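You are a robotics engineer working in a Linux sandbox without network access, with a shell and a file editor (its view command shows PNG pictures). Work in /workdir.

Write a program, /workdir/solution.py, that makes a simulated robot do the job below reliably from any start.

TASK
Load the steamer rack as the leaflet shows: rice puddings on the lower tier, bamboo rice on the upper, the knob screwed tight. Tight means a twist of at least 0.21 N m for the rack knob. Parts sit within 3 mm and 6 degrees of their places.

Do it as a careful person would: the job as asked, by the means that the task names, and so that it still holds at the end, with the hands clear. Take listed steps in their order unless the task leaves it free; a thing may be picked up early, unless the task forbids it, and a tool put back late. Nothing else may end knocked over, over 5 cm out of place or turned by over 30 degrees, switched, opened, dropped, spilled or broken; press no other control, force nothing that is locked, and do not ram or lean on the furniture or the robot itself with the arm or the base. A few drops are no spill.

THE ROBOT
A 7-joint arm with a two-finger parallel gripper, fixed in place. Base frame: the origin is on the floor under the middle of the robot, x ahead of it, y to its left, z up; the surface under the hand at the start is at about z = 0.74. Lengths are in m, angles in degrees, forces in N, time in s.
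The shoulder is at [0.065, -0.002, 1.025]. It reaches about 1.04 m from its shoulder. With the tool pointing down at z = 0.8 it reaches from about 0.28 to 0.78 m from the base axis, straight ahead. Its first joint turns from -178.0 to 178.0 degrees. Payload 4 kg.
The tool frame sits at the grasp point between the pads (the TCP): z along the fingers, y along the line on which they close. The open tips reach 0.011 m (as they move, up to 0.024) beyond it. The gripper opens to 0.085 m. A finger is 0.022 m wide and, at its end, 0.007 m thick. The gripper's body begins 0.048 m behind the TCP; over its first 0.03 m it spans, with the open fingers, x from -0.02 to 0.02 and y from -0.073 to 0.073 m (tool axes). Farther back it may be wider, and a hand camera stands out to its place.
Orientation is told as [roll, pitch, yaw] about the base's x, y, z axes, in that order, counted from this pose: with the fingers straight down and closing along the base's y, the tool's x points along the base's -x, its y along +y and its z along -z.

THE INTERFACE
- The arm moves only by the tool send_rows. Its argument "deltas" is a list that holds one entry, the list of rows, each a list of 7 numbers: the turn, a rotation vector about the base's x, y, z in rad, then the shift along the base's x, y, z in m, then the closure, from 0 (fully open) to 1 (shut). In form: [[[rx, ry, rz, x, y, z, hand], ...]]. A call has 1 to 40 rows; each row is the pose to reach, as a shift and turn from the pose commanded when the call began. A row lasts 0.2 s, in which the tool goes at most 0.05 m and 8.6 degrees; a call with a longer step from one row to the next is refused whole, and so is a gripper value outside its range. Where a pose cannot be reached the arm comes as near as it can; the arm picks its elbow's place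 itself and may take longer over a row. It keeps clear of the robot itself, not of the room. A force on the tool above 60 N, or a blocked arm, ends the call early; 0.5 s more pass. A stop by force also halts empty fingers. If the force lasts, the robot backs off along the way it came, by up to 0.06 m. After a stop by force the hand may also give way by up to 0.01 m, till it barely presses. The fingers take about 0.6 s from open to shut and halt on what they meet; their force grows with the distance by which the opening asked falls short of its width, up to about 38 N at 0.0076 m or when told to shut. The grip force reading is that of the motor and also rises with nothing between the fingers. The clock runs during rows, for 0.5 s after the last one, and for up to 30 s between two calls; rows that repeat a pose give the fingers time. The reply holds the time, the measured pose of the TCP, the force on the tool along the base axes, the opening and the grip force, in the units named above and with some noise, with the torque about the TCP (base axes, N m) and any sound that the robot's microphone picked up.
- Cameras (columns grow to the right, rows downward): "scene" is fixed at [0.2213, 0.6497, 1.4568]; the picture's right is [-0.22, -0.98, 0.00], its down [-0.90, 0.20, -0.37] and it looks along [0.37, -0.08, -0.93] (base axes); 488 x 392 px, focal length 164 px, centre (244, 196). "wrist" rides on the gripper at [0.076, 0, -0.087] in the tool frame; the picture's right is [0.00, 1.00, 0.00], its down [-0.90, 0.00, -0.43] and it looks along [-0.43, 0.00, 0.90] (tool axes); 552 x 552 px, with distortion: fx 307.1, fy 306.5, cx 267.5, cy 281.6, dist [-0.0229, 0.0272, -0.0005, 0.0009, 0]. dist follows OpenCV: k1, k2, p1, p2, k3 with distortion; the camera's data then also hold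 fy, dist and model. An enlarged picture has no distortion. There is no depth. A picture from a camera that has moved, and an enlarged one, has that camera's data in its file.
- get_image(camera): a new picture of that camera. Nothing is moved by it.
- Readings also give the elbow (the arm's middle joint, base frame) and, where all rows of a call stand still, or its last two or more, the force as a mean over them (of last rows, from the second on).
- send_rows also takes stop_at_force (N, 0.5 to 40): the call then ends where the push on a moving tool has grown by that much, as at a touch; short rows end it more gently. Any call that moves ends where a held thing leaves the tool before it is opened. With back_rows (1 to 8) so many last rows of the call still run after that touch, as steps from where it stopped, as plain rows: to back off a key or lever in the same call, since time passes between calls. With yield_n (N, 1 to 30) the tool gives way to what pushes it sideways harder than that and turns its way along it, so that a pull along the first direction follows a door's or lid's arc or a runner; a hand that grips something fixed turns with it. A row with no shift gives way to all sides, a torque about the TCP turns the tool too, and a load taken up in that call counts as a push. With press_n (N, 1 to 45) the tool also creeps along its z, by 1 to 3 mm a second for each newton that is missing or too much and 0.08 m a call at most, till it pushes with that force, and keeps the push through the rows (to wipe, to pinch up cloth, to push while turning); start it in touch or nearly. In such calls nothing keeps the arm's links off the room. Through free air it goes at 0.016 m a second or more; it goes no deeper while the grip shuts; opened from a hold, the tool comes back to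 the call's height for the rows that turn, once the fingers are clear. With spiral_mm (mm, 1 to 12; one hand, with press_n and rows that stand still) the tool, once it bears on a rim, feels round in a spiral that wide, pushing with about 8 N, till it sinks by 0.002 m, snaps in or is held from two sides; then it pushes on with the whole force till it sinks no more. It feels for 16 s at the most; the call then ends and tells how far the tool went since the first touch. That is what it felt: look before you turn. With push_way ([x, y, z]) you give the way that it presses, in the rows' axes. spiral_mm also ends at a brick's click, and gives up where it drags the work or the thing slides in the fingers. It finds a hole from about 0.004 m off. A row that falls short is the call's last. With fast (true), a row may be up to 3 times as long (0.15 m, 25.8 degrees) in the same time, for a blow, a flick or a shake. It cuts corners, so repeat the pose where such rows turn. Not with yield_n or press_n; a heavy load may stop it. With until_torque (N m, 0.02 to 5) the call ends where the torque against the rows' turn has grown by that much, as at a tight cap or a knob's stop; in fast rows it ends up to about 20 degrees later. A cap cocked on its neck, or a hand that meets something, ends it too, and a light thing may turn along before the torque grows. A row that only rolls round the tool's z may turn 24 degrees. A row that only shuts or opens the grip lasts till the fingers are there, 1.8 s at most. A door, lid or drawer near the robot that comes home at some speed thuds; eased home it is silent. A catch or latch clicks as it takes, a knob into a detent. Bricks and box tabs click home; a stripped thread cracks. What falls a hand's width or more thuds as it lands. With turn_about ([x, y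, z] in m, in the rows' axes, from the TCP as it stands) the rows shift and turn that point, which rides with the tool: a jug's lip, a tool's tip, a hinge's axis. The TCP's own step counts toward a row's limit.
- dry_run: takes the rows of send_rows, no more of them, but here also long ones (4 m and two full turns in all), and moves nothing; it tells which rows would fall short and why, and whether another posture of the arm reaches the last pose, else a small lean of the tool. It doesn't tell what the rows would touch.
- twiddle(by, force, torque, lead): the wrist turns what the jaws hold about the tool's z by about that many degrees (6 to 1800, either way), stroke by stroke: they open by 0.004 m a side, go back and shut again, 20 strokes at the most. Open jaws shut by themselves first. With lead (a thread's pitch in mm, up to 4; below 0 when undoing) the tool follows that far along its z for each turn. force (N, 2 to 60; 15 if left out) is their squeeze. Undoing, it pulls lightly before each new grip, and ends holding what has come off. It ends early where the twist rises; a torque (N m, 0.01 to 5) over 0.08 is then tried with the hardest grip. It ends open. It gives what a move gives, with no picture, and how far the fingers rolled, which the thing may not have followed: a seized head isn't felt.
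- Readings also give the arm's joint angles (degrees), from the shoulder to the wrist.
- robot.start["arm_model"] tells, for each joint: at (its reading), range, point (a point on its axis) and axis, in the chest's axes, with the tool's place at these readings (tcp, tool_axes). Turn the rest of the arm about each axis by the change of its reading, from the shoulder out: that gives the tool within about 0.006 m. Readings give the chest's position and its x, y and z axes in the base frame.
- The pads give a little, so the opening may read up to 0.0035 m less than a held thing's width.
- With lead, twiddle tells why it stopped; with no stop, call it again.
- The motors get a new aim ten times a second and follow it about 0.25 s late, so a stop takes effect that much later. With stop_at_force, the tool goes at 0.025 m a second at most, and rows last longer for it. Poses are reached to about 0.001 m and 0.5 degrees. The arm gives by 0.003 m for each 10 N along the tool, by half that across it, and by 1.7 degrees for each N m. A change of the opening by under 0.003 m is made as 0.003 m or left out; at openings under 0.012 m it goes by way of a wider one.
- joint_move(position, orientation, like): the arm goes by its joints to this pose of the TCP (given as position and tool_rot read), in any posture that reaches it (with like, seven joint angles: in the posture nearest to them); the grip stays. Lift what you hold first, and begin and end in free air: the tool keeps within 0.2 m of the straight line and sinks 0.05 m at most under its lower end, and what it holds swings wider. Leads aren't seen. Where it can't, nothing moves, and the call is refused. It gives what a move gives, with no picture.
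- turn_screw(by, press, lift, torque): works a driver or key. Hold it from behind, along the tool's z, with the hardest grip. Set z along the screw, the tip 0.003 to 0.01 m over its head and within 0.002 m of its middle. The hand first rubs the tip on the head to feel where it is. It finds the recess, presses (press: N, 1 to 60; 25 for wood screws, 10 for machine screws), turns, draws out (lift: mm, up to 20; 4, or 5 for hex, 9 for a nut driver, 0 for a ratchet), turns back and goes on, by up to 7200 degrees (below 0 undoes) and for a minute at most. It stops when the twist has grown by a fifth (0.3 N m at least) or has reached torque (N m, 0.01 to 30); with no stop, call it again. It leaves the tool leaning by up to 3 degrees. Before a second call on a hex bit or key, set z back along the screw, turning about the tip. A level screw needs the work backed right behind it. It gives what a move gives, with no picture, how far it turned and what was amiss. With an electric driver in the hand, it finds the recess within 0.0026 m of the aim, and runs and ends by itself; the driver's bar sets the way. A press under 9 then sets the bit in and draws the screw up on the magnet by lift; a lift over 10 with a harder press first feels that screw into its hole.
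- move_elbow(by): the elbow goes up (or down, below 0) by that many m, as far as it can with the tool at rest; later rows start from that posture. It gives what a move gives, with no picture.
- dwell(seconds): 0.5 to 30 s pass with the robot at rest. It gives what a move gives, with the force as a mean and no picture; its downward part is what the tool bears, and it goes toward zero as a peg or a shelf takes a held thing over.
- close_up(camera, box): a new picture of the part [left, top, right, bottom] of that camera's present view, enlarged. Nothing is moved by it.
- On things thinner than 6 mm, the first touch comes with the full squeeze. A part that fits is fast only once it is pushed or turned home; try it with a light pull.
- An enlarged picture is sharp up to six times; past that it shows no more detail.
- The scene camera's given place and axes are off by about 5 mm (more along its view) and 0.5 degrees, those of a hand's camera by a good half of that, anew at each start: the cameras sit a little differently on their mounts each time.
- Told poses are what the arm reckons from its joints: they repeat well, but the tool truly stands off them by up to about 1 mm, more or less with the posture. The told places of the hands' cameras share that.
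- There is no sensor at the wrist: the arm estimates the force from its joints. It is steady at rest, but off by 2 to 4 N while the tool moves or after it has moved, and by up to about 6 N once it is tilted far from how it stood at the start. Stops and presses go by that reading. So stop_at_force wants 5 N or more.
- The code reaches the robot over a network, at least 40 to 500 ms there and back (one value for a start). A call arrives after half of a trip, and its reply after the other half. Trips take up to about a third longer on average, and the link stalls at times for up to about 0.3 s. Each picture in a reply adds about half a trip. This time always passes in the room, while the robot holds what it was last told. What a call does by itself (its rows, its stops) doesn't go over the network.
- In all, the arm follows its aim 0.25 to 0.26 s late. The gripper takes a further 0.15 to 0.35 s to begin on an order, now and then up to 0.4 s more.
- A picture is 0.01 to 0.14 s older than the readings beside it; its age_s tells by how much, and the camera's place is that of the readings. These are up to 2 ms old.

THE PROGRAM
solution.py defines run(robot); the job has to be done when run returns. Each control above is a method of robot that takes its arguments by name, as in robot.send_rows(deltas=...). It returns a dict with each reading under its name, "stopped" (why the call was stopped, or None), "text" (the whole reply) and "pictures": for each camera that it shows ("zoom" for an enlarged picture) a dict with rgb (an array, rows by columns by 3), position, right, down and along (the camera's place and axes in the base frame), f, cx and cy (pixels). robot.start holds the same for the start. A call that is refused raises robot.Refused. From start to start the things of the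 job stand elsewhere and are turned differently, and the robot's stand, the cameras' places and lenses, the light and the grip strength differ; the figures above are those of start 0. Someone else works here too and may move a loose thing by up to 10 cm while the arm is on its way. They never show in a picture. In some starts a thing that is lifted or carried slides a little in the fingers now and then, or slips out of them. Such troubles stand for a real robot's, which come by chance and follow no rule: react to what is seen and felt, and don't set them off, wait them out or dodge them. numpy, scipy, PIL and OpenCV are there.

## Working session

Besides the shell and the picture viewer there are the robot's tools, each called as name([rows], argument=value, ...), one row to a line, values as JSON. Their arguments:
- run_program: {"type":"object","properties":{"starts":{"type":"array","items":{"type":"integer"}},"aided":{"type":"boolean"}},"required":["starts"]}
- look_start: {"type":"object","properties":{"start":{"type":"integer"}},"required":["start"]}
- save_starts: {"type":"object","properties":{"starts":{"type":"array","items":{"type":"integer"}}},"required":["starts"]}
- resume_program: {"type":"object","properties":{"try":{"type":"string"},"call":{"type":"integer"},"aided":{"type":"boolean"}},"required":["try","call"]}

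Start 0 reads:
clock: 0.0
position: [0.2366, 0.3946, 1.089]
tool_rot: [0.0, 0.0, 0.1]
force: [0.0, 0.0, 0.0]
torque: [0.0, 0.0, 0.0]
finger_gap: 0.085
finger_force: 0.1
joint angles: [68.7, 16.4, 4.3, 79.2, -1.2, 84.5, 115.5]
elbow: [0.108, 0.1091, 1.428]
chest position: [0.0001, 0.0001, 1.0248]
chest axes: [[1.0, 0.0002, 0.0], [-0.0002, 1.0, 0.0], [0.0, 0.0, 1.0]]
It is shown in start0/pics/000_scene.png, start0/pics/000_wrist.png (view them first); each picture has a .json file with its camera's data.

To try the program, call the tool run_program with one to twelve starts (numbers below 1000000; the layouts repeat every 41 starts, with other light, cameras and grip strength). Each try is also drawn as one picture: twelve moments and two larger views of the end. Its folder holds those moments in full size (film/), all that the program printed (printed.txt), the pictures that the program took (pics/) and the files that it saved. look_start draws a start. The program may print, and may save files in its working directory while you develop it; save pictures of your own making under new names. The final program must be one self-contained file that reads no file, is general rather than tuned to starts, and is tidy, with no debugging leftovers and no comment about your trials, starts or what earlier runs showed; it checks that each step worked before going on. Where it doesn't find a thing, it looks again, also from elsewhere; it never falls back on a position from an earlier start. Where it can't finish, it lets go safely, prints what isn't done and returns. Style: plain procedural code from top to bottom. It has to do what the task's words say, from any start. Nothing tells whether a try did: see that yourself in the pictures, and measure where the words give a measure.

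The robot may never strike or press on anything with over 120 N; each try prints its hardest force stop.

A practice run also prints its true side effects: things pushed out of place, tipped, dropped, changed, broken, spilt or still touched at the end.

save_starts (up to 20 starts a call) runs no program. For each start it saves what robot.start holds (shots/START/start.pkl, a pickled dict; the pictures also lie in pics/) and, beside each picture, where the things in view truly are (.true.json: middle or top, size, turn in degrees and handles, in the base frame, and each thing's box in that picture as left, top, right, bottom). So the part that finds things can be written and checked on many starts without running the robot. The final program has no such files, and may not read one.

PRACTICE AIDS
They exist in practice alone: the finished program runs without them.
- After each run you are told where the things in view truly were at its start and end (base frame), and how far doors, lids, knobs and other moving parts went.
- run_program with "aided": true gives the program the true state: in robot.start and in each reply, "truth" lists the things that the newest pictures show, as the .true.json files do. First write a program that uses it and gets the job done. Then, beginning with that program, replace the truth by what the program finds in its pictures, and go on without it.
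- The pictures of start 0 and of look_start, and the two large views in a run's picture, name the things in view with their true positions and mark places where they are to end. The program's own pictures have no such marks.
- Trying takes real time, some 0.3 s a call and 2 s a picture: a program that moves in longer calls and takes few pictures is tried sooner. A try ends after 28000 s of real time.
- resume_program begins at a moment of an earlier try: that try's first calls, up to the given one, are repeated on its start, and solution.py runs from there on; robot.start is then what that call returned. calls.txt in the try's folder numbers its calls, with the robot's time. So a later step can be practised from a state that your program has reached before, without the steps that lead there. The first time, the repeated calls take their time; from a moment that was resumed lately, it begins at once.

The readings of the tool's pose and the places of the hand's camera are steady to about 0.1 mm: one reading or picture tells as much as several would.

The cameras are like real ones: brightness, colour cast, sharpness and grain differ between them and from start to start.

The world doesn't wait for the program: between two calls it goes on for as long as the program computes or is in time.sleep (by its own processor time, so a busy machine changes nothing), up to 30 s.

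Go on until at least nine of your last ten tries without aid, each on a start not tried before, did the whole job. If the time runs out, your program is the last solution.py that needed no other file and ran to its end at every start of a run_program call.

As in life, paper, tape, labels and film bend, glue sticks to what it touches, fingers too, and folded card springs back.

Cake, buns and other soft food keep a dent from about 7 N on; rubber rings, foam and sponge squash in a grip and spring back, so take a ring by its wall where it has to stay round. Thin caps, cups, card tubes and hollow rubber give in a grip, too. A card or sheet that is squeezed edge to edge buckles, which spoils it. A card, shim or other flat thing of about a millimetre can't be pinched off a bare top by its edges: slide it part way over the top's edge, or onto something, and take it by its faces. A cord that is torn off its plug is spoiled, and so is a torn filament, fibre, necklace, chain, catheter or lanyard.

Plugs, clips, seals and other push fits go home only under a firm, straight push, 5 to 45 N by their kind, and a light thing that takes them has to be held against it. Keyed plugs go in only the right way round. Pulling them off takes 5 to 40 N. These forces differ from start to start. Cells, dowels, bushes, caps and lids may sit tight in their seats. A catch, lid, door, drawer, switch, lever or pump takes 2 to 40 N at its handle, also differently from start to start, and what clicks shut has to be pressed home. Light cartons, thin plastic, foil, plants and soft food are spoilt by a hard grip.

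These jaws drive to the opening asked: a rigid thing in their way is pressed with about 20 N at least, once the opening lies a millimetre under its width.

```bash
cd /workdir; ls -laR . | head -50; cat start0/pics/*.json
```

```text
.:
total 16
drwxr-xr-x  4 agent agent 4096 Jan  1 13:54 .
drwxr-xr-x 22 root  root  4096 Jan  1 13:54 ..
drwxr-xr-x  2 agent agent 4096 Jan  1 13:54 pics
drwxr-xr-x  3 agent agent 4096 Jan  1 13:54 start0

./pics:
total 8
drwxr-xr-x 2 agent agent 4096 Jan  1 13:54 .
drwxr-xr-x 4 agent agent 4096 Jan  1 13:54 ..

./start0:
total 12
drwxr-xr-x 3 agent agent 4096 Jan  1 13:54 .
drwxr-xr-x 4 agent agent 4096 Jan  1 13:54 ..
drwxr-xr-x 2 agent agent 4096 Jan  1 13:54 pics

./start0/pics:
total 720
drwxr-xr-x 2 agent agent   4096 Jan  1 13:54 .
drwxr-xr-x 3 agent agent   4096 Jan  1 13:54 ..
-rw-r--r-- 1 agent agent    198 Jan  1  1970 000_scene.json
-rw-r--r-- 1 agent agent 311101 Jan  1  1970 000_scene.png
-rw-r--r-- 1 agent agent    272 Jan  1  1970 000_wrist.json
-rw-r--r-- 1 agent agent 408093 Jan  1  1970 000_wrist.png
{"position": [0.2213, 0.6497, 1.4568], "right": [-0.2208, -0.9753, 0.0], "down": [-0.9042, 0.2047, -0.3749], "along": [0.3656, -0.0828, -0.9271], "f": 163.5, "cx": 244.0, "cy": 196.0, "age_s": 0.04}{"position": [0.1607, 0.3957, 1.1756], "right": [-0.0007, 1.0, 0.0005], "down": [0.903, 0.0004, 0.4297], "along": [0.4297, 0.0007, -0.903], "f": 307.1, "cx": 267.5, "cy": 281.6, "fy": 306.5, "dist": [-0.0229, 0.0272, -0.0005, 0.0009, 0], "model": "radial", "age_s": 0.041}
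```

View /workdir/start0/pics/000_scene.png

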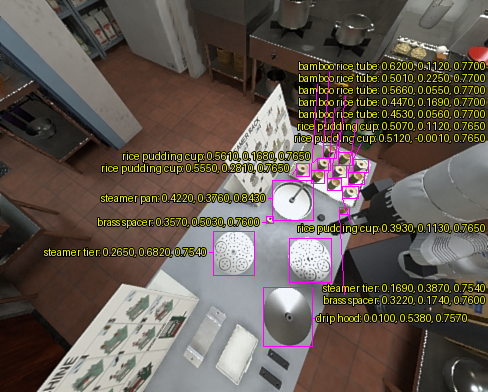

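View /workdir/start0/pics/000_wrist.png

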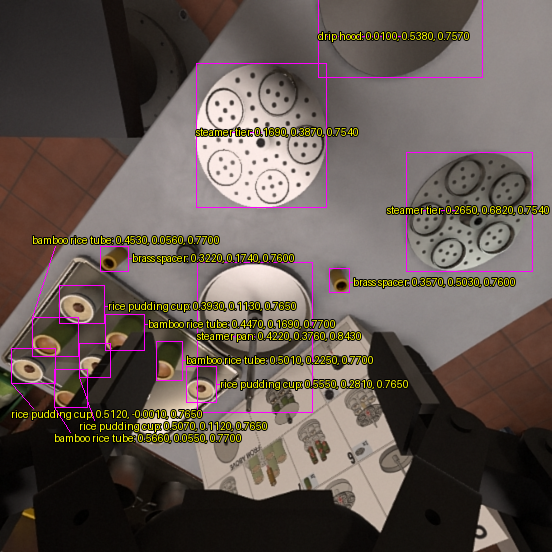

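save_starts(starts=[0,1,2,3,4,5,6,7,8,9,10,11,12,13,14,15,16,17,18,19])

```text
shots/0: start.pkl, pics/000_scene.true.json, pics/000_wrist.true.json
shots/1: start.pkl, pics/000_scene.true.json, pics/000_wrist.true.json
shots/2: start.pkl, pics/000_scene.true.json, pics/000_wrist.true.json
shots/3: start.pkl, pics/000_scene.true.json, pics/000_wrist.true.json
shots/4: start.pkl, pics/000_scene.true.json, pics/000_wrist.true.json
shots/5: start.pkl, pics/000_scene.true.json, pics/000_wrist.true.json
shots/6: start.pkl, pics/000_scene.true.json, pics/000_wrist.true.json
shots/7: start.pkl, pics/000_scene.true.json, pics/000_wrist.true.json
shots/8: start.pkl, pics/000_scene.true.json, pics/000_wrist.true.json
shots/9: start.pkl, pics/000_scene.true.json, pics/000_wrist.true.json
shots/10: start.pkl, pics/000_scene.true.json, pics/000_wrist.true.json
shots/11: start.pkl, pics/000_scene.true.json, pics/000_wrist.true.json
shots/12: start.pkl, pics/000_scene.true.json, pics/000_wrist.true.json
shots/13: start.pkl, pics/000_scene.true.json, pics/000_wrist.true.json
shots/14: start.pkl, pics/000_scene.true.json, pics/000_wrist.true.json
shots/15: start.pkl, pics/000_scene.true.json, pics/000_wrist.true.json
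shots/16: start.pkl, pics/000_scene.true.json, pics/000_wrist.true.json
shots/17: start.pkl, pics/000_scene.true.json, pics/000_wrist.true.json
shots/18: start.pkl, pics/000_scene.true.json, pics/000_wrist.true.json
shots/19: start.pkl, pics/000_scene.true.json, pics/000_wrist.true.json
```

look_start(start=1)

```text
clock: 0.0
position: [0.2497, 0.3645, 1.0038]
tool_rot: [0.0, 0.0, 0.0]
force: [0.0, 0.0, 0.0]
torque: [0.0, 0.0, 0.0]
finger_gap: 0.0851
finger_force: 0.0
joint angles: [62.3, 16.4, 0.0, 95.1, 0.0, 68.5, 117.7]
elbow: [0.12, 0.103, 1.428]
chest position: [-0.0001, 0.0, 1.0247]
chest axes: [[1.0, 0.0002, 0.0], [-0.0002, 1.0, 0.0], [0.0, 0.0, 1.0]]
pictures: runs/002_start1/pics/000_scene.png, runs/002_start1/pics/000_wrist.png
```

```bash
cd /workdir; ls -R shots/0 runs; cat shots/0/pics/000_scene.true.json; echo; cat shots/0/pics/000_wrist.true.json; python3 -c "
import pickle
d=pickle.load(open('shots/0/start.pkl','rb'))
for k,v in d.items():
    if k!='pictures': print(k,':',v)
    else:
        for c,p in v.items(): print(c,{a:(b if a!='rgb' else b.shape) for a,b in p.items()})
"; nproc; free -g; python3 -c "import cv2,scipy,numpy;print(cv2.__version__,scipy.__version__,numpy.__version__)"; pip list 2>/dev/null
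```

```text
runs:
002_start1

runs/002_start1:
pics

runs/002_start1/pics:
000_scene.json
000_scene.png
000_wrist.json
000_wrist.png

shots/0:
pics
start.pkl

shots/0/pics:
000_scene.json
000_scene.png
000_scene.true.json
000_wrist.json
000_wrist.png
000_wrist.true.json
{"time_s": 0.0, "things": [{"name": "steamer pan", "centre": [0.422, 0.376, 0.843], "size": [0.182, 0.182, 0.206], "yaw": -45.0, "tilt": 0, "foot_top_z": [0.74, 0.946], "box": [272, 180, 313, 220]}, {"name": "steamer tier", "centre": [0.169, 0.387, 0.754], "size": [0.166, 0.167, 0.028], "yaw": -39.0, "tilt": 0, "foot_top_z": [0.74, 0.768], "box": [289, 238, 331, 282]}, {"name": "rice pudding cup", "centre": [0.393, 0.113, 0.765], "size": [0.049, 0.049, 0.042], "yaw": -44.0, "tilt": 0, "foot_top_z": [0.744, 0.786], "box": [342, 186, 358, 198]}, {"name": "rice pudding cup", "centre": [0.512, -0.001, 0.765], "size": [0.049, 0.049, 0.042], "yaw": -44.0, "tilt": 0, "foot_top_z": [0.744, 0.786], "box": [353, 159, 368, 172]}, {"name": "rice pudding cup", "centre": [0.507, 0.112, 0.765], "size": [0.049, 0.049, 0.042], "yaw": -44.0, "tilt": 0, "foot_top_z": [0.744, 0.786], "box": [332, 165, 346, 177]}, {"name": "rice pudding cup", "centre": [0.561, 0.168, 0.765], "size": [0.049, 0.049, 0.042], "yaw": -44.0, "tilt": 0, "foot_top_z": [0.744, 0.786], "box": [317, 158, 330, 170]}, {"name": "rice pudding cup", "centre": [0.555, 0.281, 0.765], "size": [0.049, 0.049, 0.042], "yaw": -44.0, "tilt": 0, "foot_top_z": [0.744, 0.786], "box": [296, 163, 309, 176]}, {"name": "brass spacer", "centre": [0.322, 0.174, 0.76], "size": [0.022, 0.022, 0.04], "yaw": 49.0, "tilt": 0, "foot_top_z": [0.74, 0.78], "box": [339, 207, 349, 214]}, {"name": "steamer tier", "centre": [0.265, 0.682, 0.754], "size": [0.166, 0.167, 0.028], "yaw": 147.0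, "tilt": 0, "foot_top_z": [0.74, 0.768], "box": [213, 231, 254, 275]}, {"name": "bamboo rice tube", "centre": [0.453, 0.056, 0.77], "size": [0.041, 0.041, 0.052], "yaw": -44.0, "tilt": 0, "foot_top_z": [0.744, 0.796], "box": [348, 172, 364, 184]}, {"name": "bamboo rice tube", "centre": [0.447, 0.169, 0.77], "size": [0.041, 0.041, 0.052], "yaw": -44.0, "tilt": 0, "foot_top_z": [0.744, 0.796], "box": [327, 178, 341, 190]}, {"name": "bamboo rice tube", "centre": [0.566, 0.055, 0.77], "size": [0.041, 0.041, 0.052], "yaw": -44.0, "tilt": 0, "foot_top_z": [0.744, 0.796], "box": [338, 152, 352, 165]}, {"name": "bamboo rice tube", "centre": [0.501, 0.225, 0.77], "size": [0.041, 0.041, 0.052], "yaw": -44.0, "tilt": 0, "foot_top_z": [0.744, 0.796], "box": [311, 170, 324, 183]}, {"name": "bamboo rice tube", "centre": [0.62, 0.112, 0.77], "size": [0.041, 0.041, 0.052], "yaw": -44.0, "tilt": 0, "foot_top_z": [0.744, 0.796], "box": [323, 145, 336, 158]}, {"name": "brass spacer", "centre": [0.357, 0.503, 0.76], "size": [0.022, 0.022, 0.04], "yaw": 163.0, "tilt": 0, "foot_top_z": [0.74, 0.78], "box": [266, 216, 273, 223]}, {"name": "drip hood", "centre": [0.01, 0.538, 0.757], "size": [0.176, 0.176, 0.034], "yaw": -47.0, "tilt": 0, "foot_top_z": [0.74, 0.774], "box": [263, 287, 312, 346]}]}
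{"time_s": 0.0, "things": [{"name": "steamer pan", "centre": [0.422, 0.376, 0.843], "size": [0.182, 0.182, 0.206], "yaw": -45.0, "tilt": 0, "foot_top_z": [0.74, 0.946], "box": [197, 262, 312, 412]}, {"name": "steamer tier", "centre": [0.169, 0.387, 0.754], "size": [0.166, 0.167, 0.028], "yaw": -39.0, "tilt": 0, "foot_top_z": [0.74, 0.768], "box": [196, 63, 326, 207]}, {"name": "rice pudding cup", "centre": [0.393, 0.113, 0.765], "size": [0.049, 0.049, 0.042], "yaw": -44.0, "tilt": 0, "foot_top_z": [0.744, 0.786], "box": [59, 285, 104, 323]}, {"name": "rice pudding cup", "centre": [0.512, -0.001, 0.765], "size": [0.049, 0.049, 0.042], "yaw": -44.0, "tilt": 0, "foot_top_z": [0.744, 0.786], "box": [11, 348, 55, 383]}, {"name": "rice pudding cup", "centre": [0.507, 0.112, 0.765], "size": [0.049, 0.049, 0.042], "yaw": -44.0, "tilt": 0, "foot_top_z": [0.744, 0.786], "box": [79, 343, 110, 377]}, {"name": "rice pudding cup", "centre": [0.561, 0.168, 0.765], "size": [0.049, 0.049, 0.042], "yaw": -44.0, "tilt": 0, "foot_top_z": [0.744, 0.786]}, {"name": "rice pudding cup", "centre": [0.555, 0.281, 0.765], "size": [0.049, 0.049, 0.042], "yaw": -44.0, "tilt": 0, "foot_top_z": [0.744, 0.786], "box": [186, 366, 216, 402]}, {"name": "brass spacer", "centre": [0.322, 0.174, 0.76], "size": [0.022, 0.022, 0.04], "yaw": 49.0, "tilt": 0, "foot_top_z": [0.74, 0.78], "box": [100, 246, 128, 271]}, {"name": "steamer tier", "centre": [0.265, 0.682, 0.754], "size": [0.166, 0.167, 0.028], "yaw": 147.0, "tilt": 0, "foot_top_z": [0.74, 0.768], "box": [406, 152, 532, 271]}, {"name": "bamboo rice tube", "centre": [0.453, 0.056, 0.77], "size": [0.041, 0.041, 0.052], "yaw": -44.0, "tilt": 0, "foot_top_z": [0.744, 0.796], "box": [32, 317, 78, 356]}, {"name": "bamboo rice tube", "centre": [0.447, 0.169, 0.77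], "size": [0.041, 0.041, 0.052], "yaw": -44.0, "tilt": 0, "foot_top_z": [0.744, 0.796], "box": [105, 314, 144, 350]}, {"name": "bamboo rice tube", "centre": [0.566, 0.055, 0.77], "size": [0.041, 0.041, 0.052], "yaw": -44.0, "tilt": 0, "foot_top_z": [0.744, 0.796], "box": [54, 369, 87, 407]}, {"name": "bamboo rice tube", "centre": [0.501, 0.225, 0.77], "size": [0.041, 0.041, 0.052], "yaw": -44.0, "tilt": 0, "foot_top_z": [0.744, 0.796], "box": [156, 341, 182, 380]}, {"name": "bamboo rice tube", "centre": [0.62, 0.112, 0.77], "size": [0.041, 0.041, 0.052], "yaw": -44.0, "tilt": 0, "foot_top_z": [0.744, 0.796]}, {"name": "brass spacer", "centre": [0.357, 0.503, 0.76], "size": [0.022, 0.022, 0.04], "yaw": 163.0, "tilt": 0, "foot_top_z": [0.74, 0.78], "box": [329, 268, 349, 292]}, {"name": "drip hood", "centre": [0.01, 0.538, 0.757], "size": [0.176, 0.176, 0.034], "yaw": -47.0, "tilt": 0, "foot_top_z": [0.74, 0.774], "box": [318, -8, 482, 77]}]}stopped : None
text : clock: 0.0
position: [0.2366, 0.3946, 1.089]
tool_rot: [0.0, 0.0, 0.1]
force: [0.0, 0.0, 0.0]
torque: [0.0, 0.0, 0.0]
finger_gap: 0.085
finger_force: 0.1
joint angles: [68.7, 16.4, 4.3, 79.2, -1.2, 84.5, 115.5]
elbow: [0.108, 0.1091, 1.428]
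chest position: [0.0001, 0.0001, 1.0248]
chest axes: [[1.0, 0.0002, 0.0], [-0.0002, 1.0, 0.0], [0.0, 0.0, 1.0]]
clock : 0.0
position : [0.2366, 0.3946, 1.089]
tool_rot : [0.0, 0.0, 0.1]
force : [0.0, 0.0, 0.0]
torque : [0.0, 0.0, 0.0]
finger_gap : 0.085
finger_force : 0.1
joint angles : [68.7, 16.4, 4.3, 79.2, -1.2, 84.5, 115.5]
elbow : [0.108, 0.1091, 1.428]
chest position : [0.0001, 0.0001, 1.0248]
chest axes : [[1.0, 0.0002, 0.0], [-0.0002, 1.0, 0.0], [0.0, 0.0, 1.0]]
scene {'position': array([0.2213, 0.6497, 1.4568]), 'right': array([-0.2208, -0.9753,  0.    ]), 'down': array([-0.9042,  0.2047, -0.3749]), 'along': array([ 0.3656, -0.0828, -0.9271]), 'f': 163.5, 'cx': 244.0, 'cy': 196.0, 'age_s': 0.04, 'rgb': (392, 488, 3)}
wrist {'position': array([0.1607, 0.3957, 1.1756]), 'right': array([-7.e-04,  1.e+00,  5.e-04]), 'down': array([9.030e-01, 4.000e-04, 4.297e-01]), 'along': array([ 4.297e-01,  7.000e-04, -9.030e-01]), 'f': 307.1, 'cx': 267.5, 'cy': 281.6, 'fy': 306.5, 'dist': array([-0.0229,  0.0272, -0.0005,  0.0009,  0.    ]), 'model': 'radial', 'age_s': 0.041, 'rgb': (552, 552, 3)}
arm_model : {'at': [68.74, 16.35, 4.27, 79.17, -1.22, 84.51, 115.52], 'range': [[-175.0, 175.0], [-126.0, 126.0], [-175.0, 175.0], [2.0, 145.0], [-175.0, 175.0], [-117.0, 117.0], [-175.0, 175.0]], 'point': [[0.06, 0.0, -0.1284], [0.065, -0.002, 0.0], [0.0924, 0.0509, 0.2019], [0.1081, 0.1089, 0.4036], [0.1916, 0.2989, 0.3836], [0.2368, 0.3942, 0.3735], [0.2366, 0.3943, 0.206]], 'axis': [[0.0, 0.0, 1.0], [-0.932, 0.3625, 0.0], [-0.1021, -0.2624, -0.9596], [-0.9035, 0.4282, -0.021], [-0.4281, -0.8987, 0.0954], [-0.9028, 0.4301, 0.0001], [0.0, -0.0003, 1.0]], 'slides': [False, False, False, False, False, False, False], 'tcp': [0.2366, 0.3943, 0.064], 'tool_axes': [[-1.0, -0.0008, 0.0], [-0.0008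, 1.0, 0.0003], [0.0, 0.0003, -1.0]]}
2
               total        used        free      shared  buff/cache   available
Mem:               3           0           3           0           0           3
Swap:              0           0           0
4.12.0 1.16.1 2.3.5
```

View /workdir/runs/002_start1/pics/000_scene.png

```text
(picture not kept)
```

View /workdir/runs/002_start1/pics/000_wrist.png

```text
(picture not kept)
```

```bash
cd /workdir; mkdir -p tmp; cat > mos.py <<'E'
import pickle,numpy as np,cv2,sys
from PIL import Image
def mosaic(ims,cols,w,h):
    rows=(len(ims)+cols-1)//cols
    M=np.zeros((rows*h,cols*w,3),np.uint8)
    for i,im in enumerate(ims):
        s=min(w/im.shape[1],h/im.shape[0])
        r=cv2.resize(im,None,fx=s,fy=s,interpolation=cv2.INTER_AREA if s<1 else cv2.INTER_CUBIC)
        r=r[:h,:w]
        M[(i//cols)*h:(i//cols)*h+r.shape[0],(i%cols)*w:(i%cols)*w+r.shape[1]]=r
    return M
if __name__=='__main__':
    S=[pickle.load(open(f'shots/{i}/start.pkl','rb')) for i in range(20)]
    for i,s in enumerate(S):
        p=s['pictures']['scene'];w=s['pictures']['wrist']
        print(i,s['position'],s['tool_rot'],p['position'],p['along'],p['f'],p['rgb'].shape,w['f'],w['rgb'].shape)
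    Image.fromarray(mosaic([s['pictures']['scene']['rgb'] for s in S[:12]],4,488,392)).save('tmp/m_scene.png')
    Image.fromarray(mosaic([s['pictures']['wrist']['rgb'] for s in S[:12]],4,490,490)).save('tmp/m_wrist.png')
E
python3 mos.py
```

```text
0 [0.2366, 0.3946, 1.089] [0.0, 0.0, 0.1] [0.2213 0.6497 1.4568] [ 0.3656 -0.0828 -0.9271] 163.5 (392, 488, 3) 307.1 (552, 552, 3)
1 [0.2497, 0.3645, 1.0038] [0.0, 0.0, 0.0] [0.3998 0.4994 1.4564] [-0.056  -0.1706 -0.9838] 221.6 (392, 488, 3) 307.1 (552, 552, 3)
2 [0.5387, -0.0715, 1.0121] [0.0, -0.1, 0.0] [0.0517 0.6492 1.4571] [ 0.4963 -0.2472 -0.8322] 163.5 (392, 488, 3) 307.1 (552, 552, 3)
3 [0.2949, 0.3526, 1.0545] [0.0, 0.0, 0.0] [0.3994 0.4988 1.4567] [-0.1658 -0.3172 -0.9337] 163.5 (392, 488, 3) 307.1 (552, 552, 3)
4 [0.2868, 0.3597, 1.0634] [0.0, 0.0, 0.0] [0.3999 0.6491 1.4566] [-0.0326 -0.2521 -0.9672] 214.6 (392, 488, 3) 307.1 (552, 552, 3)
5 [0.416, 0.1614, 1.0912] [0.0, 0.0, 0.0] [ 0.0508 -0.4974  1.4578] [ 0.2322  0.7367 -0.6351] 219.4 (392, 488, 3) 307.1 (552, 552, 3)
6 [0.3547, 0.3934, 1.013] [0.0, 0.0, 0.0] [0.3993 0.649  1.2967] [-0.1774 -0.286  -0.9417] 188.8 (392, 488, 3) 307.1 (552, 552, 3)
7 [0.1675, 0.4283, 1.0286] [0.0, 0.0, 0.0] [0.3995 0.649  1.4567] [-0.1311 -0.2927 -0.9472] 223.3 (392, 488, 3) 307.1 (552, 552, 3)
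8 [0.3132, 0.3369, 1.0191] [0.1, 0.0, 0.0] [0.3995 0.4996 1.4565] [-0.1295 -0.1246 -0.9837] 187.5 (392, 488, 3) 307.1 (552, 552, 3)
9 [0.3356, 0.27, 1.0891] [0.0, 0.0, 0.0] [0.0519 0.6498 1.457 ] [ 0.5136 -0.0535 -0.8564] 163.5 (392, 488, 3) 307.1 (552, 552, 3)
10 [0.4593, 0.0282, 1.0804] [0.1, -0.1, 0.0] [0.2215 0.649  1.457 ] [ 0.4264 -0.2797 -0.8602] 163.5 (392, 488, 3) 307.1 (552, 552, 3)
11 [0.5244, 0.1444, 1.0053] [0.1, -0.1, 0.0] [0.4005 0.4992 1.4566] [ 0.1416 -0.2412 -0.9601] 163.5 (392, 488, 3) 307.1 (552, 552, 3)
12 [0.2749, 0.3688, 0.9998] [0.0, 0.0, 0.0] [0.3993 0.6487 1.2969] [-0.1916 -0.3724 -0.9081] 196.0 (392, 488, 3) 307.1 (552, 552, 3)
13 [0.4497, 0.0952, 1.0595] [0.0, 0.0, 0.0] [ 0.4002 -0.4974  1.2977] [ 0.0657  0.7536 -0.6541] 215.7 (392, 488, 3) 307.1 (552, 552, 3)
14 [0.4498, 0.0943, 1.0473] [0.1, 0.1, 0.0] [0.0525 0.6498 1.4576] [ 0.7112 -0.0722 -0.6993] 163.5 (392, 488, 3) 307.1 (552, 552, 3)
15 [0.2246, 0.4005, 1.0608] [0.0, -0.2, 0.2] [0.3993 0.6491 1.4567] [-0.2052 -0.241  -0.9486] 218.9 (392, 488, 3) 307.1 (552, 552, 3)
16 [0.4869, 0.2423, 1.0176] [0.0, -0.1, -0.1] [0.2202 0.6487 1.4567] [ 0.0704 -0.3887 -0.9187] 206.0 (392, 488, 3) 307.1 (552, 552, 3)
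17 [0.4437, -0.3141, 0.9851] [0.0, 0.0, -0.1] [0.4005 0.6479 1.4572] [ 0.1382 -0.5899 -0.7956] 193.3 (392, 488, 3) 307.1 (552, 552, 3)
18 [0.3457, 0.3023, 1.0732] [-0.1, 0.1, 0.0] [0.4001 0.6494 1.4566] [ 0.0133 -0.1813 -0.9833] 163.5 (392, 488, 3) 307.1 (552, 552, 3)
19 [0.4504, -0.0598, 1.0502] [-0.1, 0.0, 0.2] [0.2199 0.6483 1.457 ] [-0.0264 -0.4913 -0.8706] 163.5 (392, 488, 3) 307.1 (552, 552, 3)
```

View /workdir/tmp/m_scene.png

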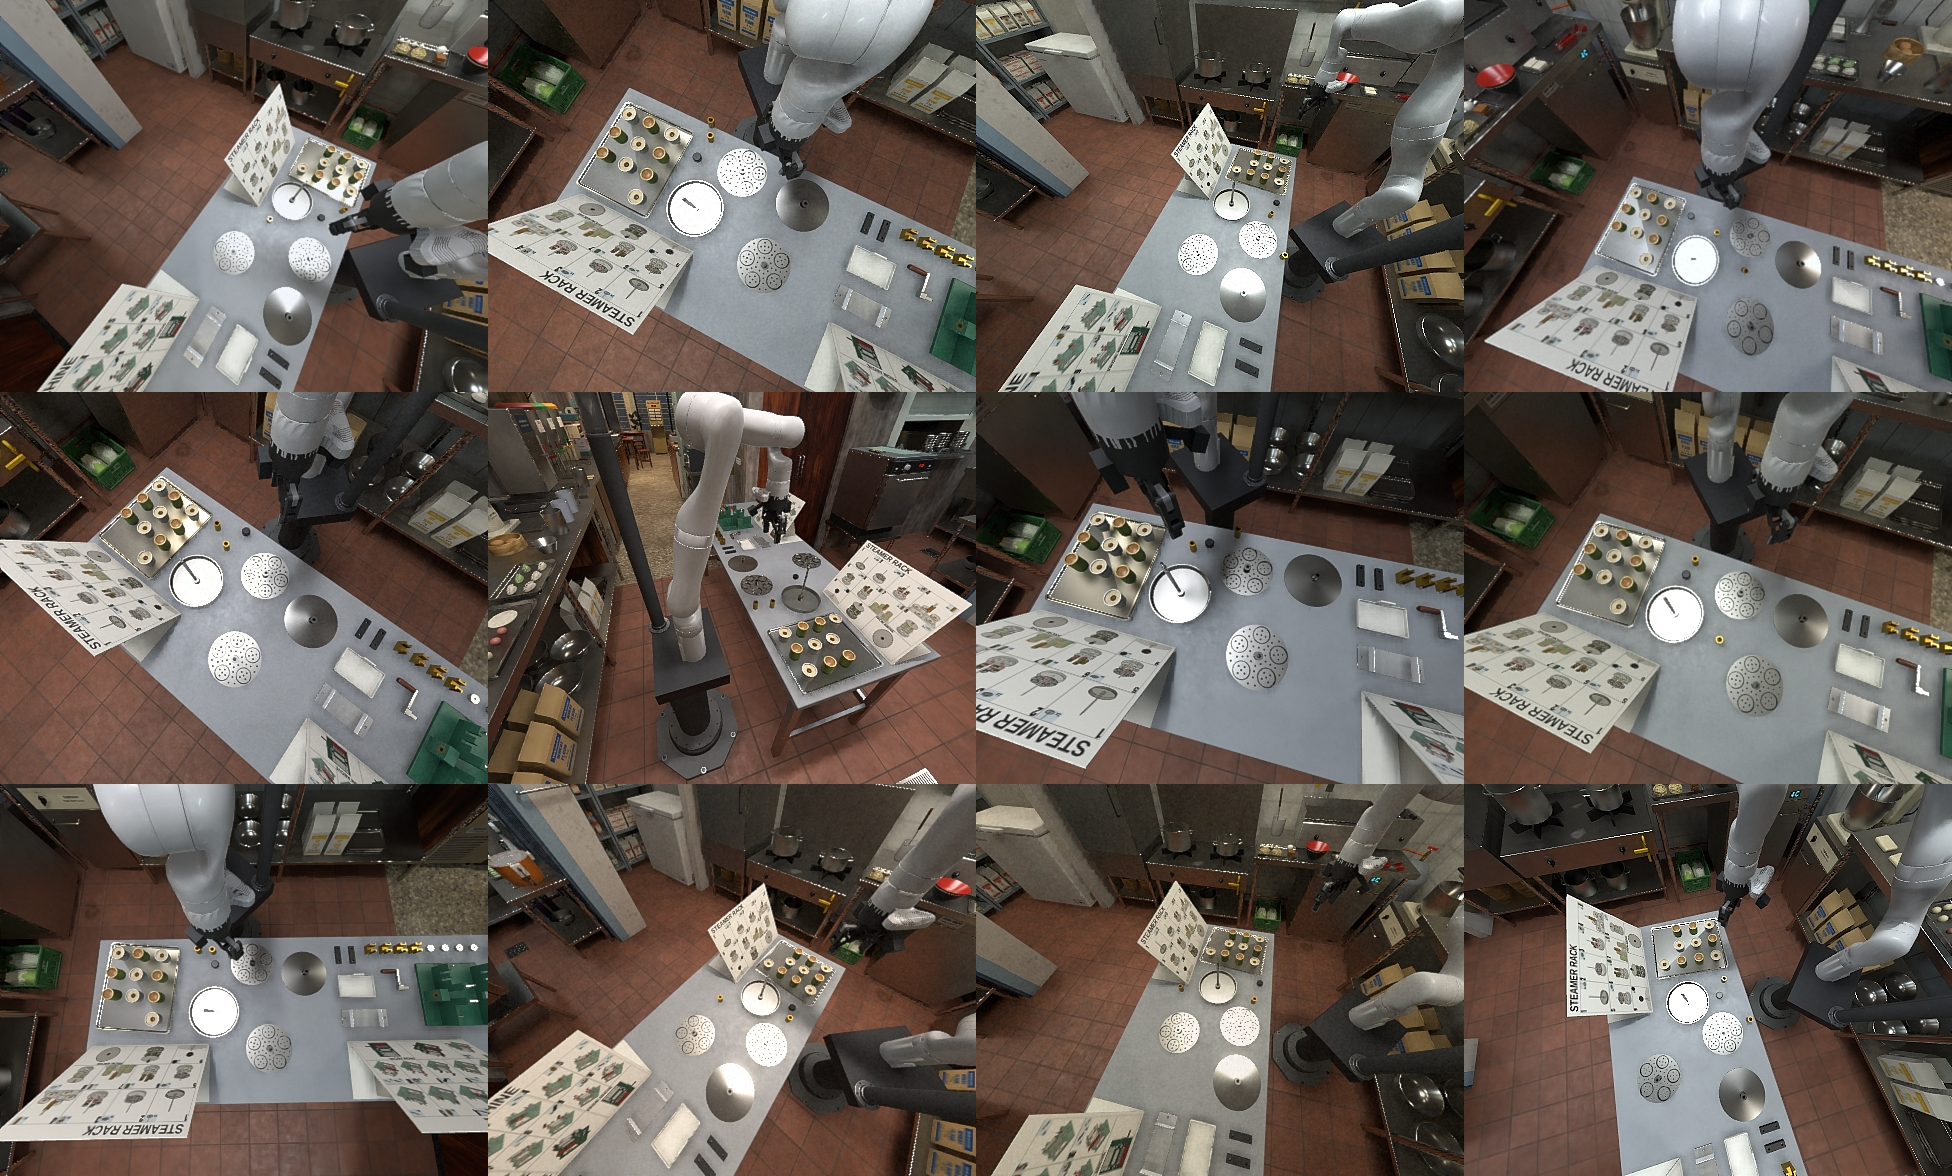

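View /workdir/tmp/m_wrist.png

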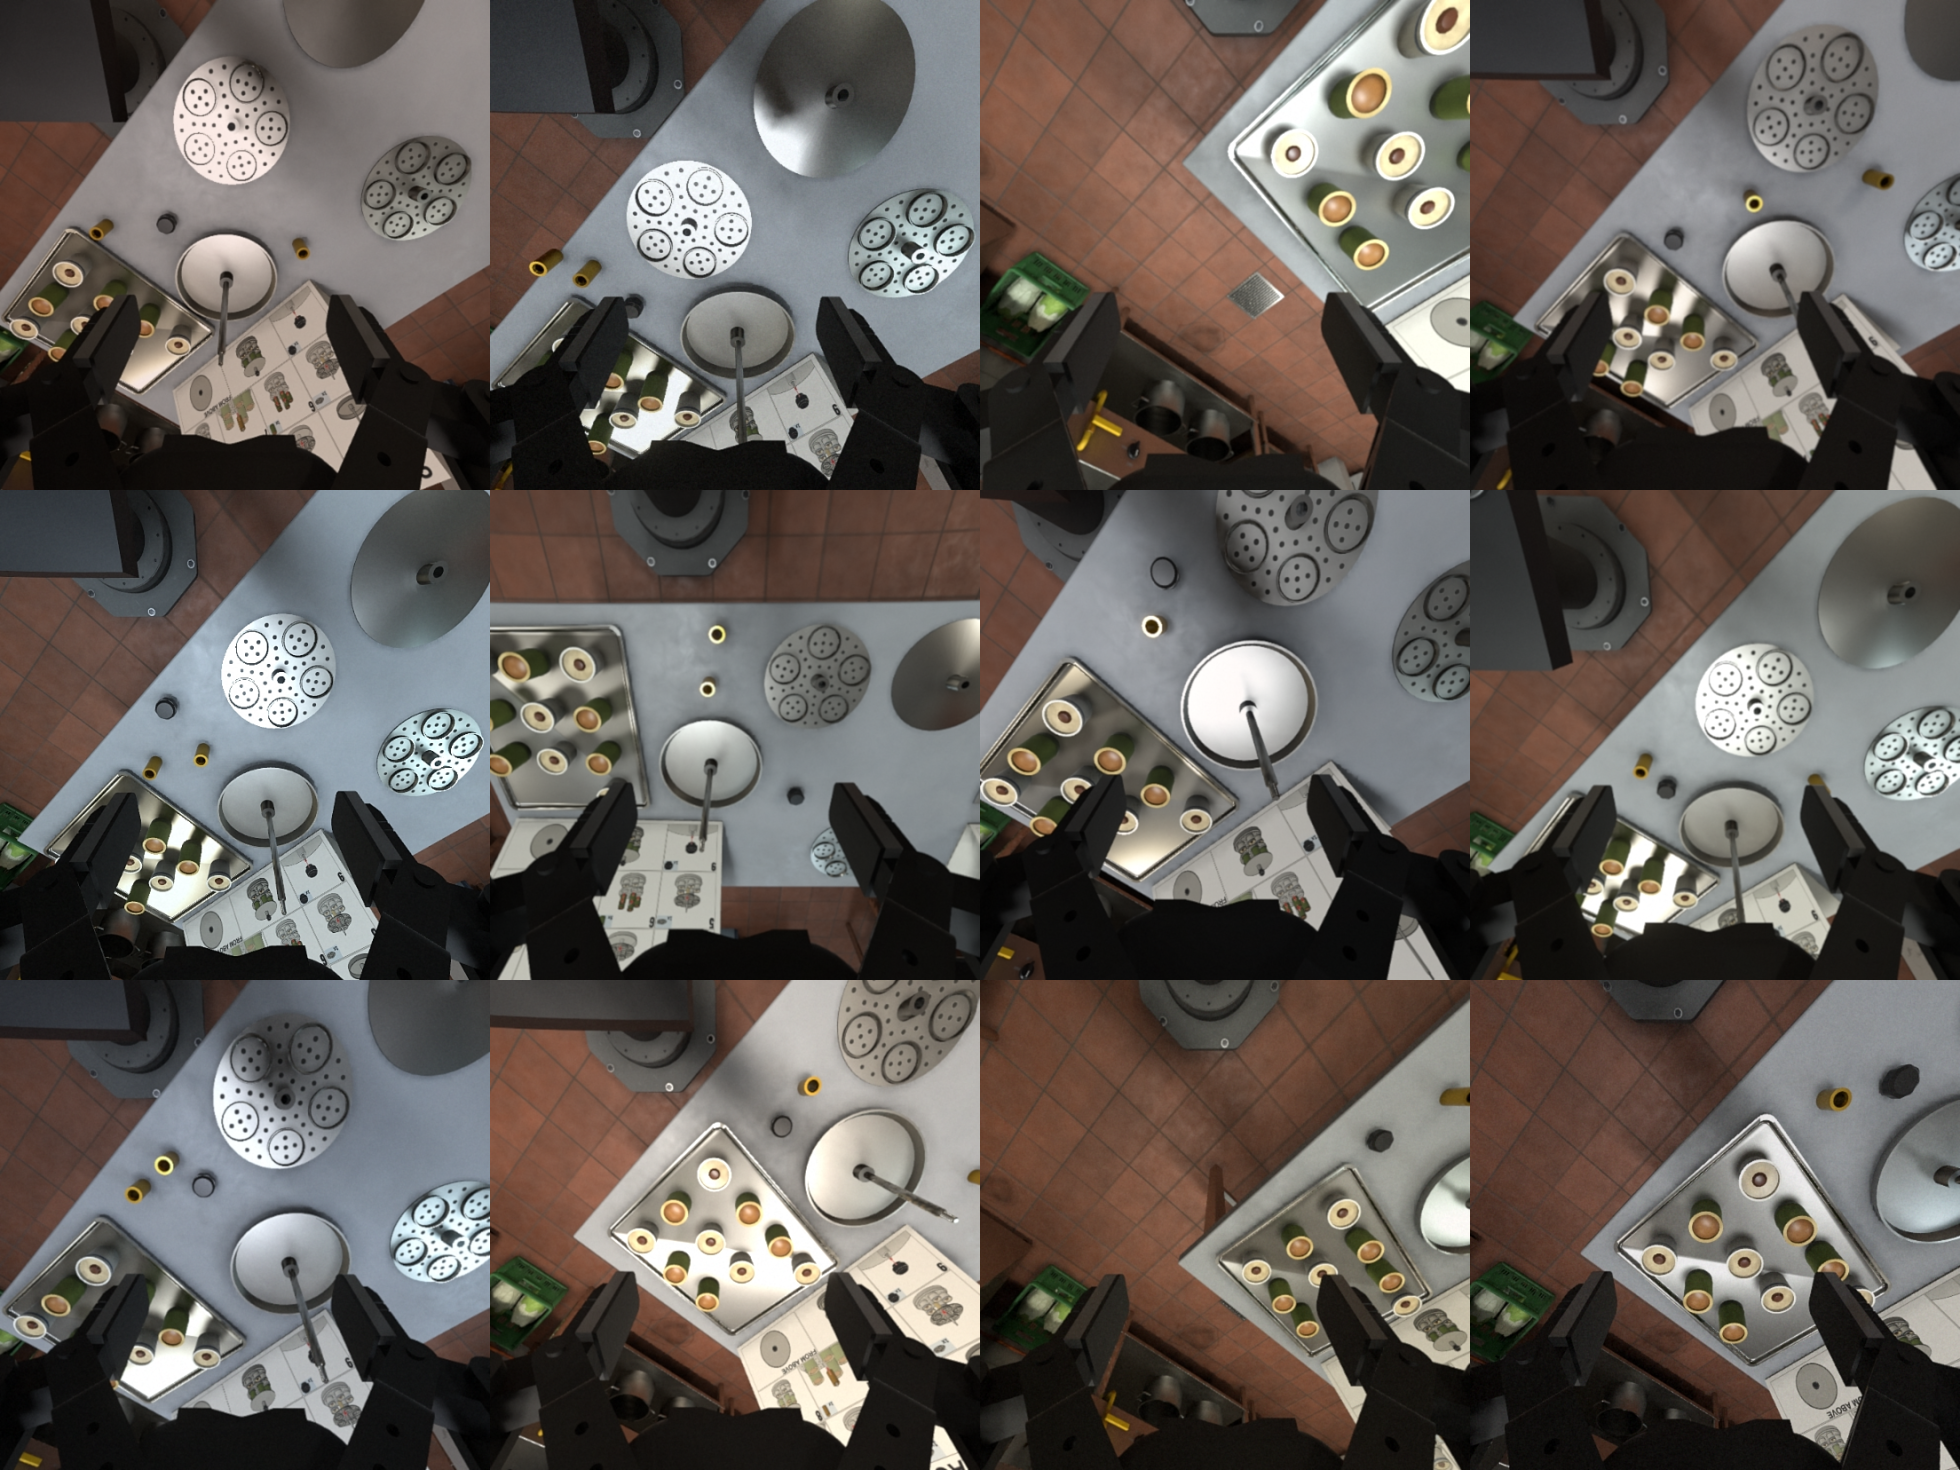

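save_starts(starts=[20,21,22,23,24,25,26,27,28,29,30,31,32,33,34,35,36,37,38,39])

```text
shots/20: start.pkl, pics/000_scene.true.json, pics/000_wrist.true.json
shots/21: start.pkl, pics/000_scene.true.json, pics/000_wrist.true.json
shots/22: start.pkl, pics/000_scene.true.json, pics/000_wrist.true.json
shots/23: start.pkl, pics/000_scene.true.json, pics/000_wrist.true.json
shots/24: start.pkl, pics/000_scene.true.json, pics/000_wrist.true.json
shots/25: start.pkl, pics/000_scene.true.json, pics/000_wrist.true.json
shots/26: start.pkl, pics/000_scene.true.json, pics/000_wrist.true.json
shots/27: start.pkl, pics/000_scene.true.json, pics/000_wrist.true.json
shots/28: start.pkl, pics/000_scene.true.json, pics/000_wrist.true.json
shots/29: start.pkl, pics/000_scene.true.json, pics/000_wrist.true.json
shots/30: start.pkl, pics/000_scene.true.json, pics/000_wrist.true.json
shots/31: start.pkl, pics/000_scene.true.json, pics/000_wrist.true.json
shots/32: start.pkl, pics/000_scene.true.json, pics/000_wrist.true.json
shots/33: start.pkl, pics/000_scene.true.json, pics/000_wrist.true.json
shots/34: start.pkl, pics/000_scene.true.json, pics/000_wrist.true.json
shots/35: start.pkl, pics/000_scene.true.json, pics/000_wrist.true.json
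shots/36: start.pkl, pics/000_scene.true.json, pics/000_wrist.true.json
shots/37: start.pkl, pics/000_scene.true.json, pics/000_wrist.true.json
shots/38: start.pkl, pics/000_scene.true.json, pics/000_wrist.true.json
shots/39: start.pkl, pics/000_scene.true.json, pics/000_wrist.true.json
```

save_starts(starts=[40,41,42])

```text
shots/40: start.pkl, pics/000_scene.true.json, pics/000_wrist.true.json
shots/41: start.pkl, pics/000_scene.true.json, pics/000_wrist.true.json
shots/42: start.pkl, pics/000_scene.true.json, pics/000_wrist.true.json
```

```bash
cd /workdir; cat > lay.py <<'E'
import json,numpy as np,pickle
def truth(i):
    T={}
    for c in ('scene','wrist'):
        for t in json.load(open(f'shots/{i}/pics/000_{c}.true.json'))['things']:
            T[(t['name'],tuple(t['centre']))]=t
    return list(T.values())
if __name__=='__main__':
  for i in range(43):
    T=truth(i)
    pan=[t for t in T if t['name']=='steamer pan']
    cups=[t for t in T if 'cup' in t['name']]
    yaw=cups[0]['yaw']
    p=np.array(pan[0]['centre'][:2]);a=np.radians(yaw);R=np.array([[np.cos(a),np.sin(a)],[-np.sin(a),np.cos(a)]])
    s=f'{i} pan {p} z{pan[0]["foot_top_z"]} panyaw {pan[0]["yaw"]} cupyaw {yaw} n={len(T)} '
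    for t in T:
        if 'cup' in t['name'] or 'tube' in t['name'] or 'pan' in t['name']: continue
        s+=f"{t['name'].split()[-1]}{np.round(1000*R@(np.array(t['centre'][:2])-p)).astype(int)} "
    print(s)
E
python3 lay.py
```

```text
0 pan [0.422 0.376] z[0.74, 0.946] panyaw -45.0 cupyaw -44.0 n=16 tier[-190 -168] spacer[  68 -215] tier[-326  111] spacer[-135   46] hood[-409 -170] 
1 pan [0.485 0.384] z[0.74, 0.946] panyaw -46.0 cupyaw -45.0 n=16 tier[ -82 -178] spacer[  65 -235] tier[-276   64] spacer[  88 -284] hood[-310 -167] 
2 pan [0.396 0.41 ] z[0.74, 0.946] panyaw -43.0 cupyaw -48.0 n=16 tier[-119 -168] spacer[  10 -195] tier[-278   53] spacer[-161 -283] hood[-347 -168] 
3 pan [0.444 0.469] z[0.74, 0.946] panyaw -47.0 cupyaw -46.0 n=16 tier[-184 -159] spacer[-193  -23] tier[-255  141] spacer[ -49 -122] hood[-389 -116] 
4 pan [0.533 0.415] z[0.74, 0.946] panyaw -38.0 cupyaw -46.0 n=16 tier[-169 -165] spacer[  76 -200] tier[-264  115] spacer[   0 -160] hood[-383 -135] 
5 pan [0.595 0.128] z[0.74, 0.946] panyaw -91.0 cupyaw -89.0 n=16 tier[-175 -149] spacer[  -3 -148] tier[-291  228] spacer[ -20 -224] hood[-386 -145] 
6 pan [0.403 0.437] z[0.74, 0.946] panyaw -46.0 cupyaw -46.0 n=16 tier[-175 -125] spacer[-120 -244] tier[-255  117] spacer[   8 -157] hood[-381 -146] 
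7 pan [0.434 0.469] z[0.74, 0.946] panyaw -46.0 cupyaw -40.0 n=16 tier[-186 -122] spacer[-158   44] tier[-291  137] spacer[ -11 -191] hood[-395  -93] 
8 pan [0.465 0.416] z[0.74, 0.946] panyaw -42.0 cupyaw -49.0 n=16 tier[-132 -193] spacer[  23 -232] tier[-208  119] spacer[  79 -232] hood[-334 -167] 
9 pan [0.358 0.479] z[0.74, 0.946] panyaw -45.0 cupyaw -48.0 n=16 tier[-145 -142] spacer[  -4 -155] tier[-319  104] spacer[-134  132] hood[-367 -139] 
10 pan [0.535 0.443] z[0.74, 0.946] panyaw -45.0 cupyaw -50.0 n=16 tier[-148 -144] spacer[ -26 -179] tier[-248   95] spacer[-63 165] hood[-352 -180] 
11 pan [0.535 0.443] z[0.74, 0.946] panyaw -45.0 cupyaw -49.0 n=16 tier[-152 -122] spacer[-121 -240] tier[-269  157] spacer[  68 -173] hood[-381 -147] 
12 pan [0.465 0.514] z[0.74, 0.946] panyaw -45.0 cupyaw -42.0 n=16 tier[-160 -125] spacer[  13 -130] tier[-219  198] spacer[  73 -153] hood[-382  -66] 
13 pan [0.692 0.035] z[0.74, 0.946] panyaw -90.0 cupyaw -90.0 n=16 tier[-163 -157] spacer[  84 -202] tier[-244   74] spacer[  37 -194] hood[-378 -136] 
14 pan [0.542 0.437] z[0.74, 0.946] panyaw -49.0 cupyaw -42.0 n=16 tier[-193 -123] spacer[ -16 -189] tier[-301  180] spacer[ 158 -262] hood[-404 -123] 
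15 pan [0.392 0.429] z[0.74, 0.946] panyaw -42.0 cupyaw -45.0 n=16 tier[-168 -129] spacer[ -43 -159] tier[-281  126] spacer[-128   -5] hood[-366 -132] 
16 pan [0.5   0.479] z[0.74, 0.946] panyaw -45.0 cupyaw -50.0 n=16 tier[-142 -160] spacer[  84 -175] tier[-329   50] spacer[  -1 -219] hood[-358 -175] 
17 pan [0.574 0.109] z[0.74, 0.946] panyaw -84.0 cupyaw -90.0 n=16 tier[-189 -107] spacer[  37 -182] tier[-349   93] spacer[ -67 -162] hood[-382 -117] 
18 pan [0.438 0.444] z[0.74, 0.946] panyaw -40.0 cupyaw -45.0 n=16 tier[-134 -165] spacer[  -4 -168] tier[-299  145] spacer[  72 -223] hood[-340 -146] 
19 pan [0.476 0.373] z[0.74, 0.946] panyaw -44.0 cupyaw -44.0 n=16 tier[-164 -140] spacer[  94 -224] tier[-357  105] spacer[  -8 -212] hood[-374 -186] 
20 pan [0.423 0.387] z[0.74, 0.946] panyaw -45.0 cupyaw -44.0 n=16 tier[-174  -75] spacer[ -46 -168] tier[-228  199] spacer[   9 -169] hood[-389  -61] 
21 pan [0.418 0.606] z[0.74, 0.946] panyaw -46.0 cupyaw -45.0 n=16 tier[-156 -181] tier[-296   51] spacer[-132   60] hood[-356 -174] knob[ -31 -232] 
22 pan [0.505 0.473] z[0.74, 0.946] panyaw -49.0 cupyaw -43.0 n=16 tier[-165 -128] spacer[-137   50] tier[-226  205] spacer[ -33 -162] hood[-367  -64] 
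23 pan [0.546 0.072] z[0.74, 0.946] panyaw -94.0 cupyaw -91.0 n=16 tier[-167 -167] spacer[  19 -139] tier[-251  110] spacer[ -27 -214] hood[-384 -139] 
24 pan [0.49  0.367] z[0.74, 0.946] panyaw -44.0 cupyaw -47.0 n=16 tier[-185 -139] spacer[ -56 -130] tier[-364  123] spacer[  55 -150] hood[-394 -133] 
25 pan [0.323 0.443] z[0.74, 0.946] panyaw -45.0 cupyaw -42.0 n=16 tier[-160 -125] tier[-322  158] spacer[ -37 -193] hood[-363  -72] knob[  30 -137] 
26 pan [0.361 0.387] z[0.74, 0.946] panyaw -46.0 cupyaw -48.0 n=16 tier[-173 -122] spacer[  71 -168] tier[-216  158] spacer[ -42 -230] hood[-395 -116] 
27 pan [0.439 0.415] z[0.74, 0.946] panyaw -46.0 cupyaw -42.0 n=16 tier[-185 -130] spacer[  12 -190] tier[-213  111] spacer[  73 -228] hood[-394 -163] 
28 pan [0.405 0.498] z[0.74, 0.946] panyaw -42.0 cupyaw -43.0 n=16 tier[-177 -124] spacer[ -30 -257] tier[-323  168] spacer[ -54 -183] hood[-395  -99] 
29 pan [0.554 0.451] z[0.74, 0.946] panyaw -50.0 cupyaw -47.0 n=16 tier[-156 -158] spacer[  18 -164] tier[-265   75] spacer[  27 -236] hood[-371 -193] 
30 pan [0.424 0.51 ] z[0.74, 0.946] panyaw -45.0 cupyaw -43.0 n=16 tier[-187 -156] spacer[-140   76] tier[-308   65] spacer[ -18 -145] hood[-410 -153] 
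31 pan [0.358 0.479] z[0.74, 0.946] panyaw -45.0 cupyaw -43.0 n=16 tier[-157 -129] spacer[  49 -171] tier[-253  111] spacer[  12 -220] hood[-366 -114] 
32 pan [0.485 0.466] z[0.74, 0.946] panyaw -42.0 cupyaw -51.0 n=16 tier[-134 -180] spacer[-243 -302] tier[-231  151] spacer[  32 -187] hood[-360 -186] 
33 pan [0.444 0.365] z[0.74, 0.946] panyaw -46.0 cupyaw -46.0 n=16 tier[-124 -179] spacer[  70 -247] tier[-318  149] spacer[-178  -30] hood[-357 -190] 
34 pan [0.5   0.479] z[0.74, 0.946] panyaw -45.0 cupyaw -47.0 n=16 tier[-156 -104] spacer[ -11 -202] tier[-229  171] spacer[ -41 -126] hood[-379 -142] 
35 pan [0.394 0.443] z[0.74, 0.946] panyaw -45.0 cupyaw -46.0 n=16 tier[-151 -136] spacer[  42 -144] tier[-303  118] spacer[   3 -228] hood[-370 -141] 
36 pan [0.369 0.478] z[0.74, 0.946] panyaw -44.0 cupyaw -45.0 n=16 tier[-162 -166] spacer[ 209 -255] tier[-323  151] spacer[  69 -245] hood[-385 -140] 
37 pan [0.389 0.558] z[0.74, 0.946] panyaw -45.0 cupyaw -45.0 n=16 tier[-120 -180] spacer[ 169 -282] tier[-219  110] spacer[  29 -216] hood[-344 -151] 
38 pan [0.458 0.422] z[0.74, 0.946] panyaw -40.0 cupyaw -45.0 n=16 tier[-165 -178] spacer[ -47 -232] tier[-250   32] spacer[  47 -200] hood[-368 -172] 
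39 pan [0.359 0.441] z[0.74, 0.946] panyaw -44.0 cupyaw -46.0 n=16 tier[-181 -106] spacer[  63 -126] tier[-355  217] spacer[-112  124] hood[-402  -73] 
40 pan [0.507 0.475] z[0.74, 0.946] panyaw -46.0 cupyaw -47.0 n=16 tier[-164 -139] spacer[ -47 -142] tier[-366  134] spacer[  -3 -210] hood[-361 -109] 
41 pan [0.422 0.376] z[0.74, 0.946] panyaw -45.0 cupyaw -44.0 n=16 tier[-190 -168] spacer[  68 -215] tier[-326  111] spacer[-135   46] hood[-409 -170] 
42 pan [0.485 0.384] z[0.74, 0.946] panyaw -46.0 cupyaw -45.0 n=16 tier[ -82 -178] spacer[  65 -235] tier[-276   64] spacer[  88 -284] hood[-310 -167] 
```

```bash
cd /workdir; cat > solution.py <<'E'
import numpy as np, pickle
from PIL import Image
from scipy.spatial.transform import Rotation as Rot
R0=np.diag([-1.,1,-1])
def rot(rpy): return Rot.from_euler('xyz',rpy,degrees=True).as_matrix()@R0
def run(robot):
    st={'p':np.array(robot.start['position']),'R':rot(robot.start['tool_rot'])}
    def go(p,rpy,h=0):
        p=np.array(p);R=rot(rpy)
        rv=Rot.from_matrix(R@st['R'].T).as_rotvec();d=p-st['p']
        n=int(max(np.linalg.norm(d)/0.04,np.degrees(np.linalg.norm(rv))/7))+1
        rows=[[*(rv*k/n),*(d*k/n),h] for k in range(1,n+1)]
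        r=robot.send_rows(deltas=[[[float(x) for x in w] for w in rows]])
        st['p']=p;st['R']=R
        print(r['text'],list(r.keys()),list(r['pictures'].keys()))
        return r
    go([0.45,-0.03,1.08],[0,-40,0])
    r=robot.get_image(camera='wrist')
    print(r['text'],r.keys())
    r=robot.close_up(camera='wrist',box=[100,50,450,400])
    print(r['text'],{k:v for k,v in r['pictures']['zoom'].items() if k!='rgb'})
    r=robot.close_up(camera='scene',box=[330,140,488,280])
    print(r['text'],{k:v for k,v in r['pictures']['zoom'].items() if k!='rgb'})
E
```

```text
(no output)
```

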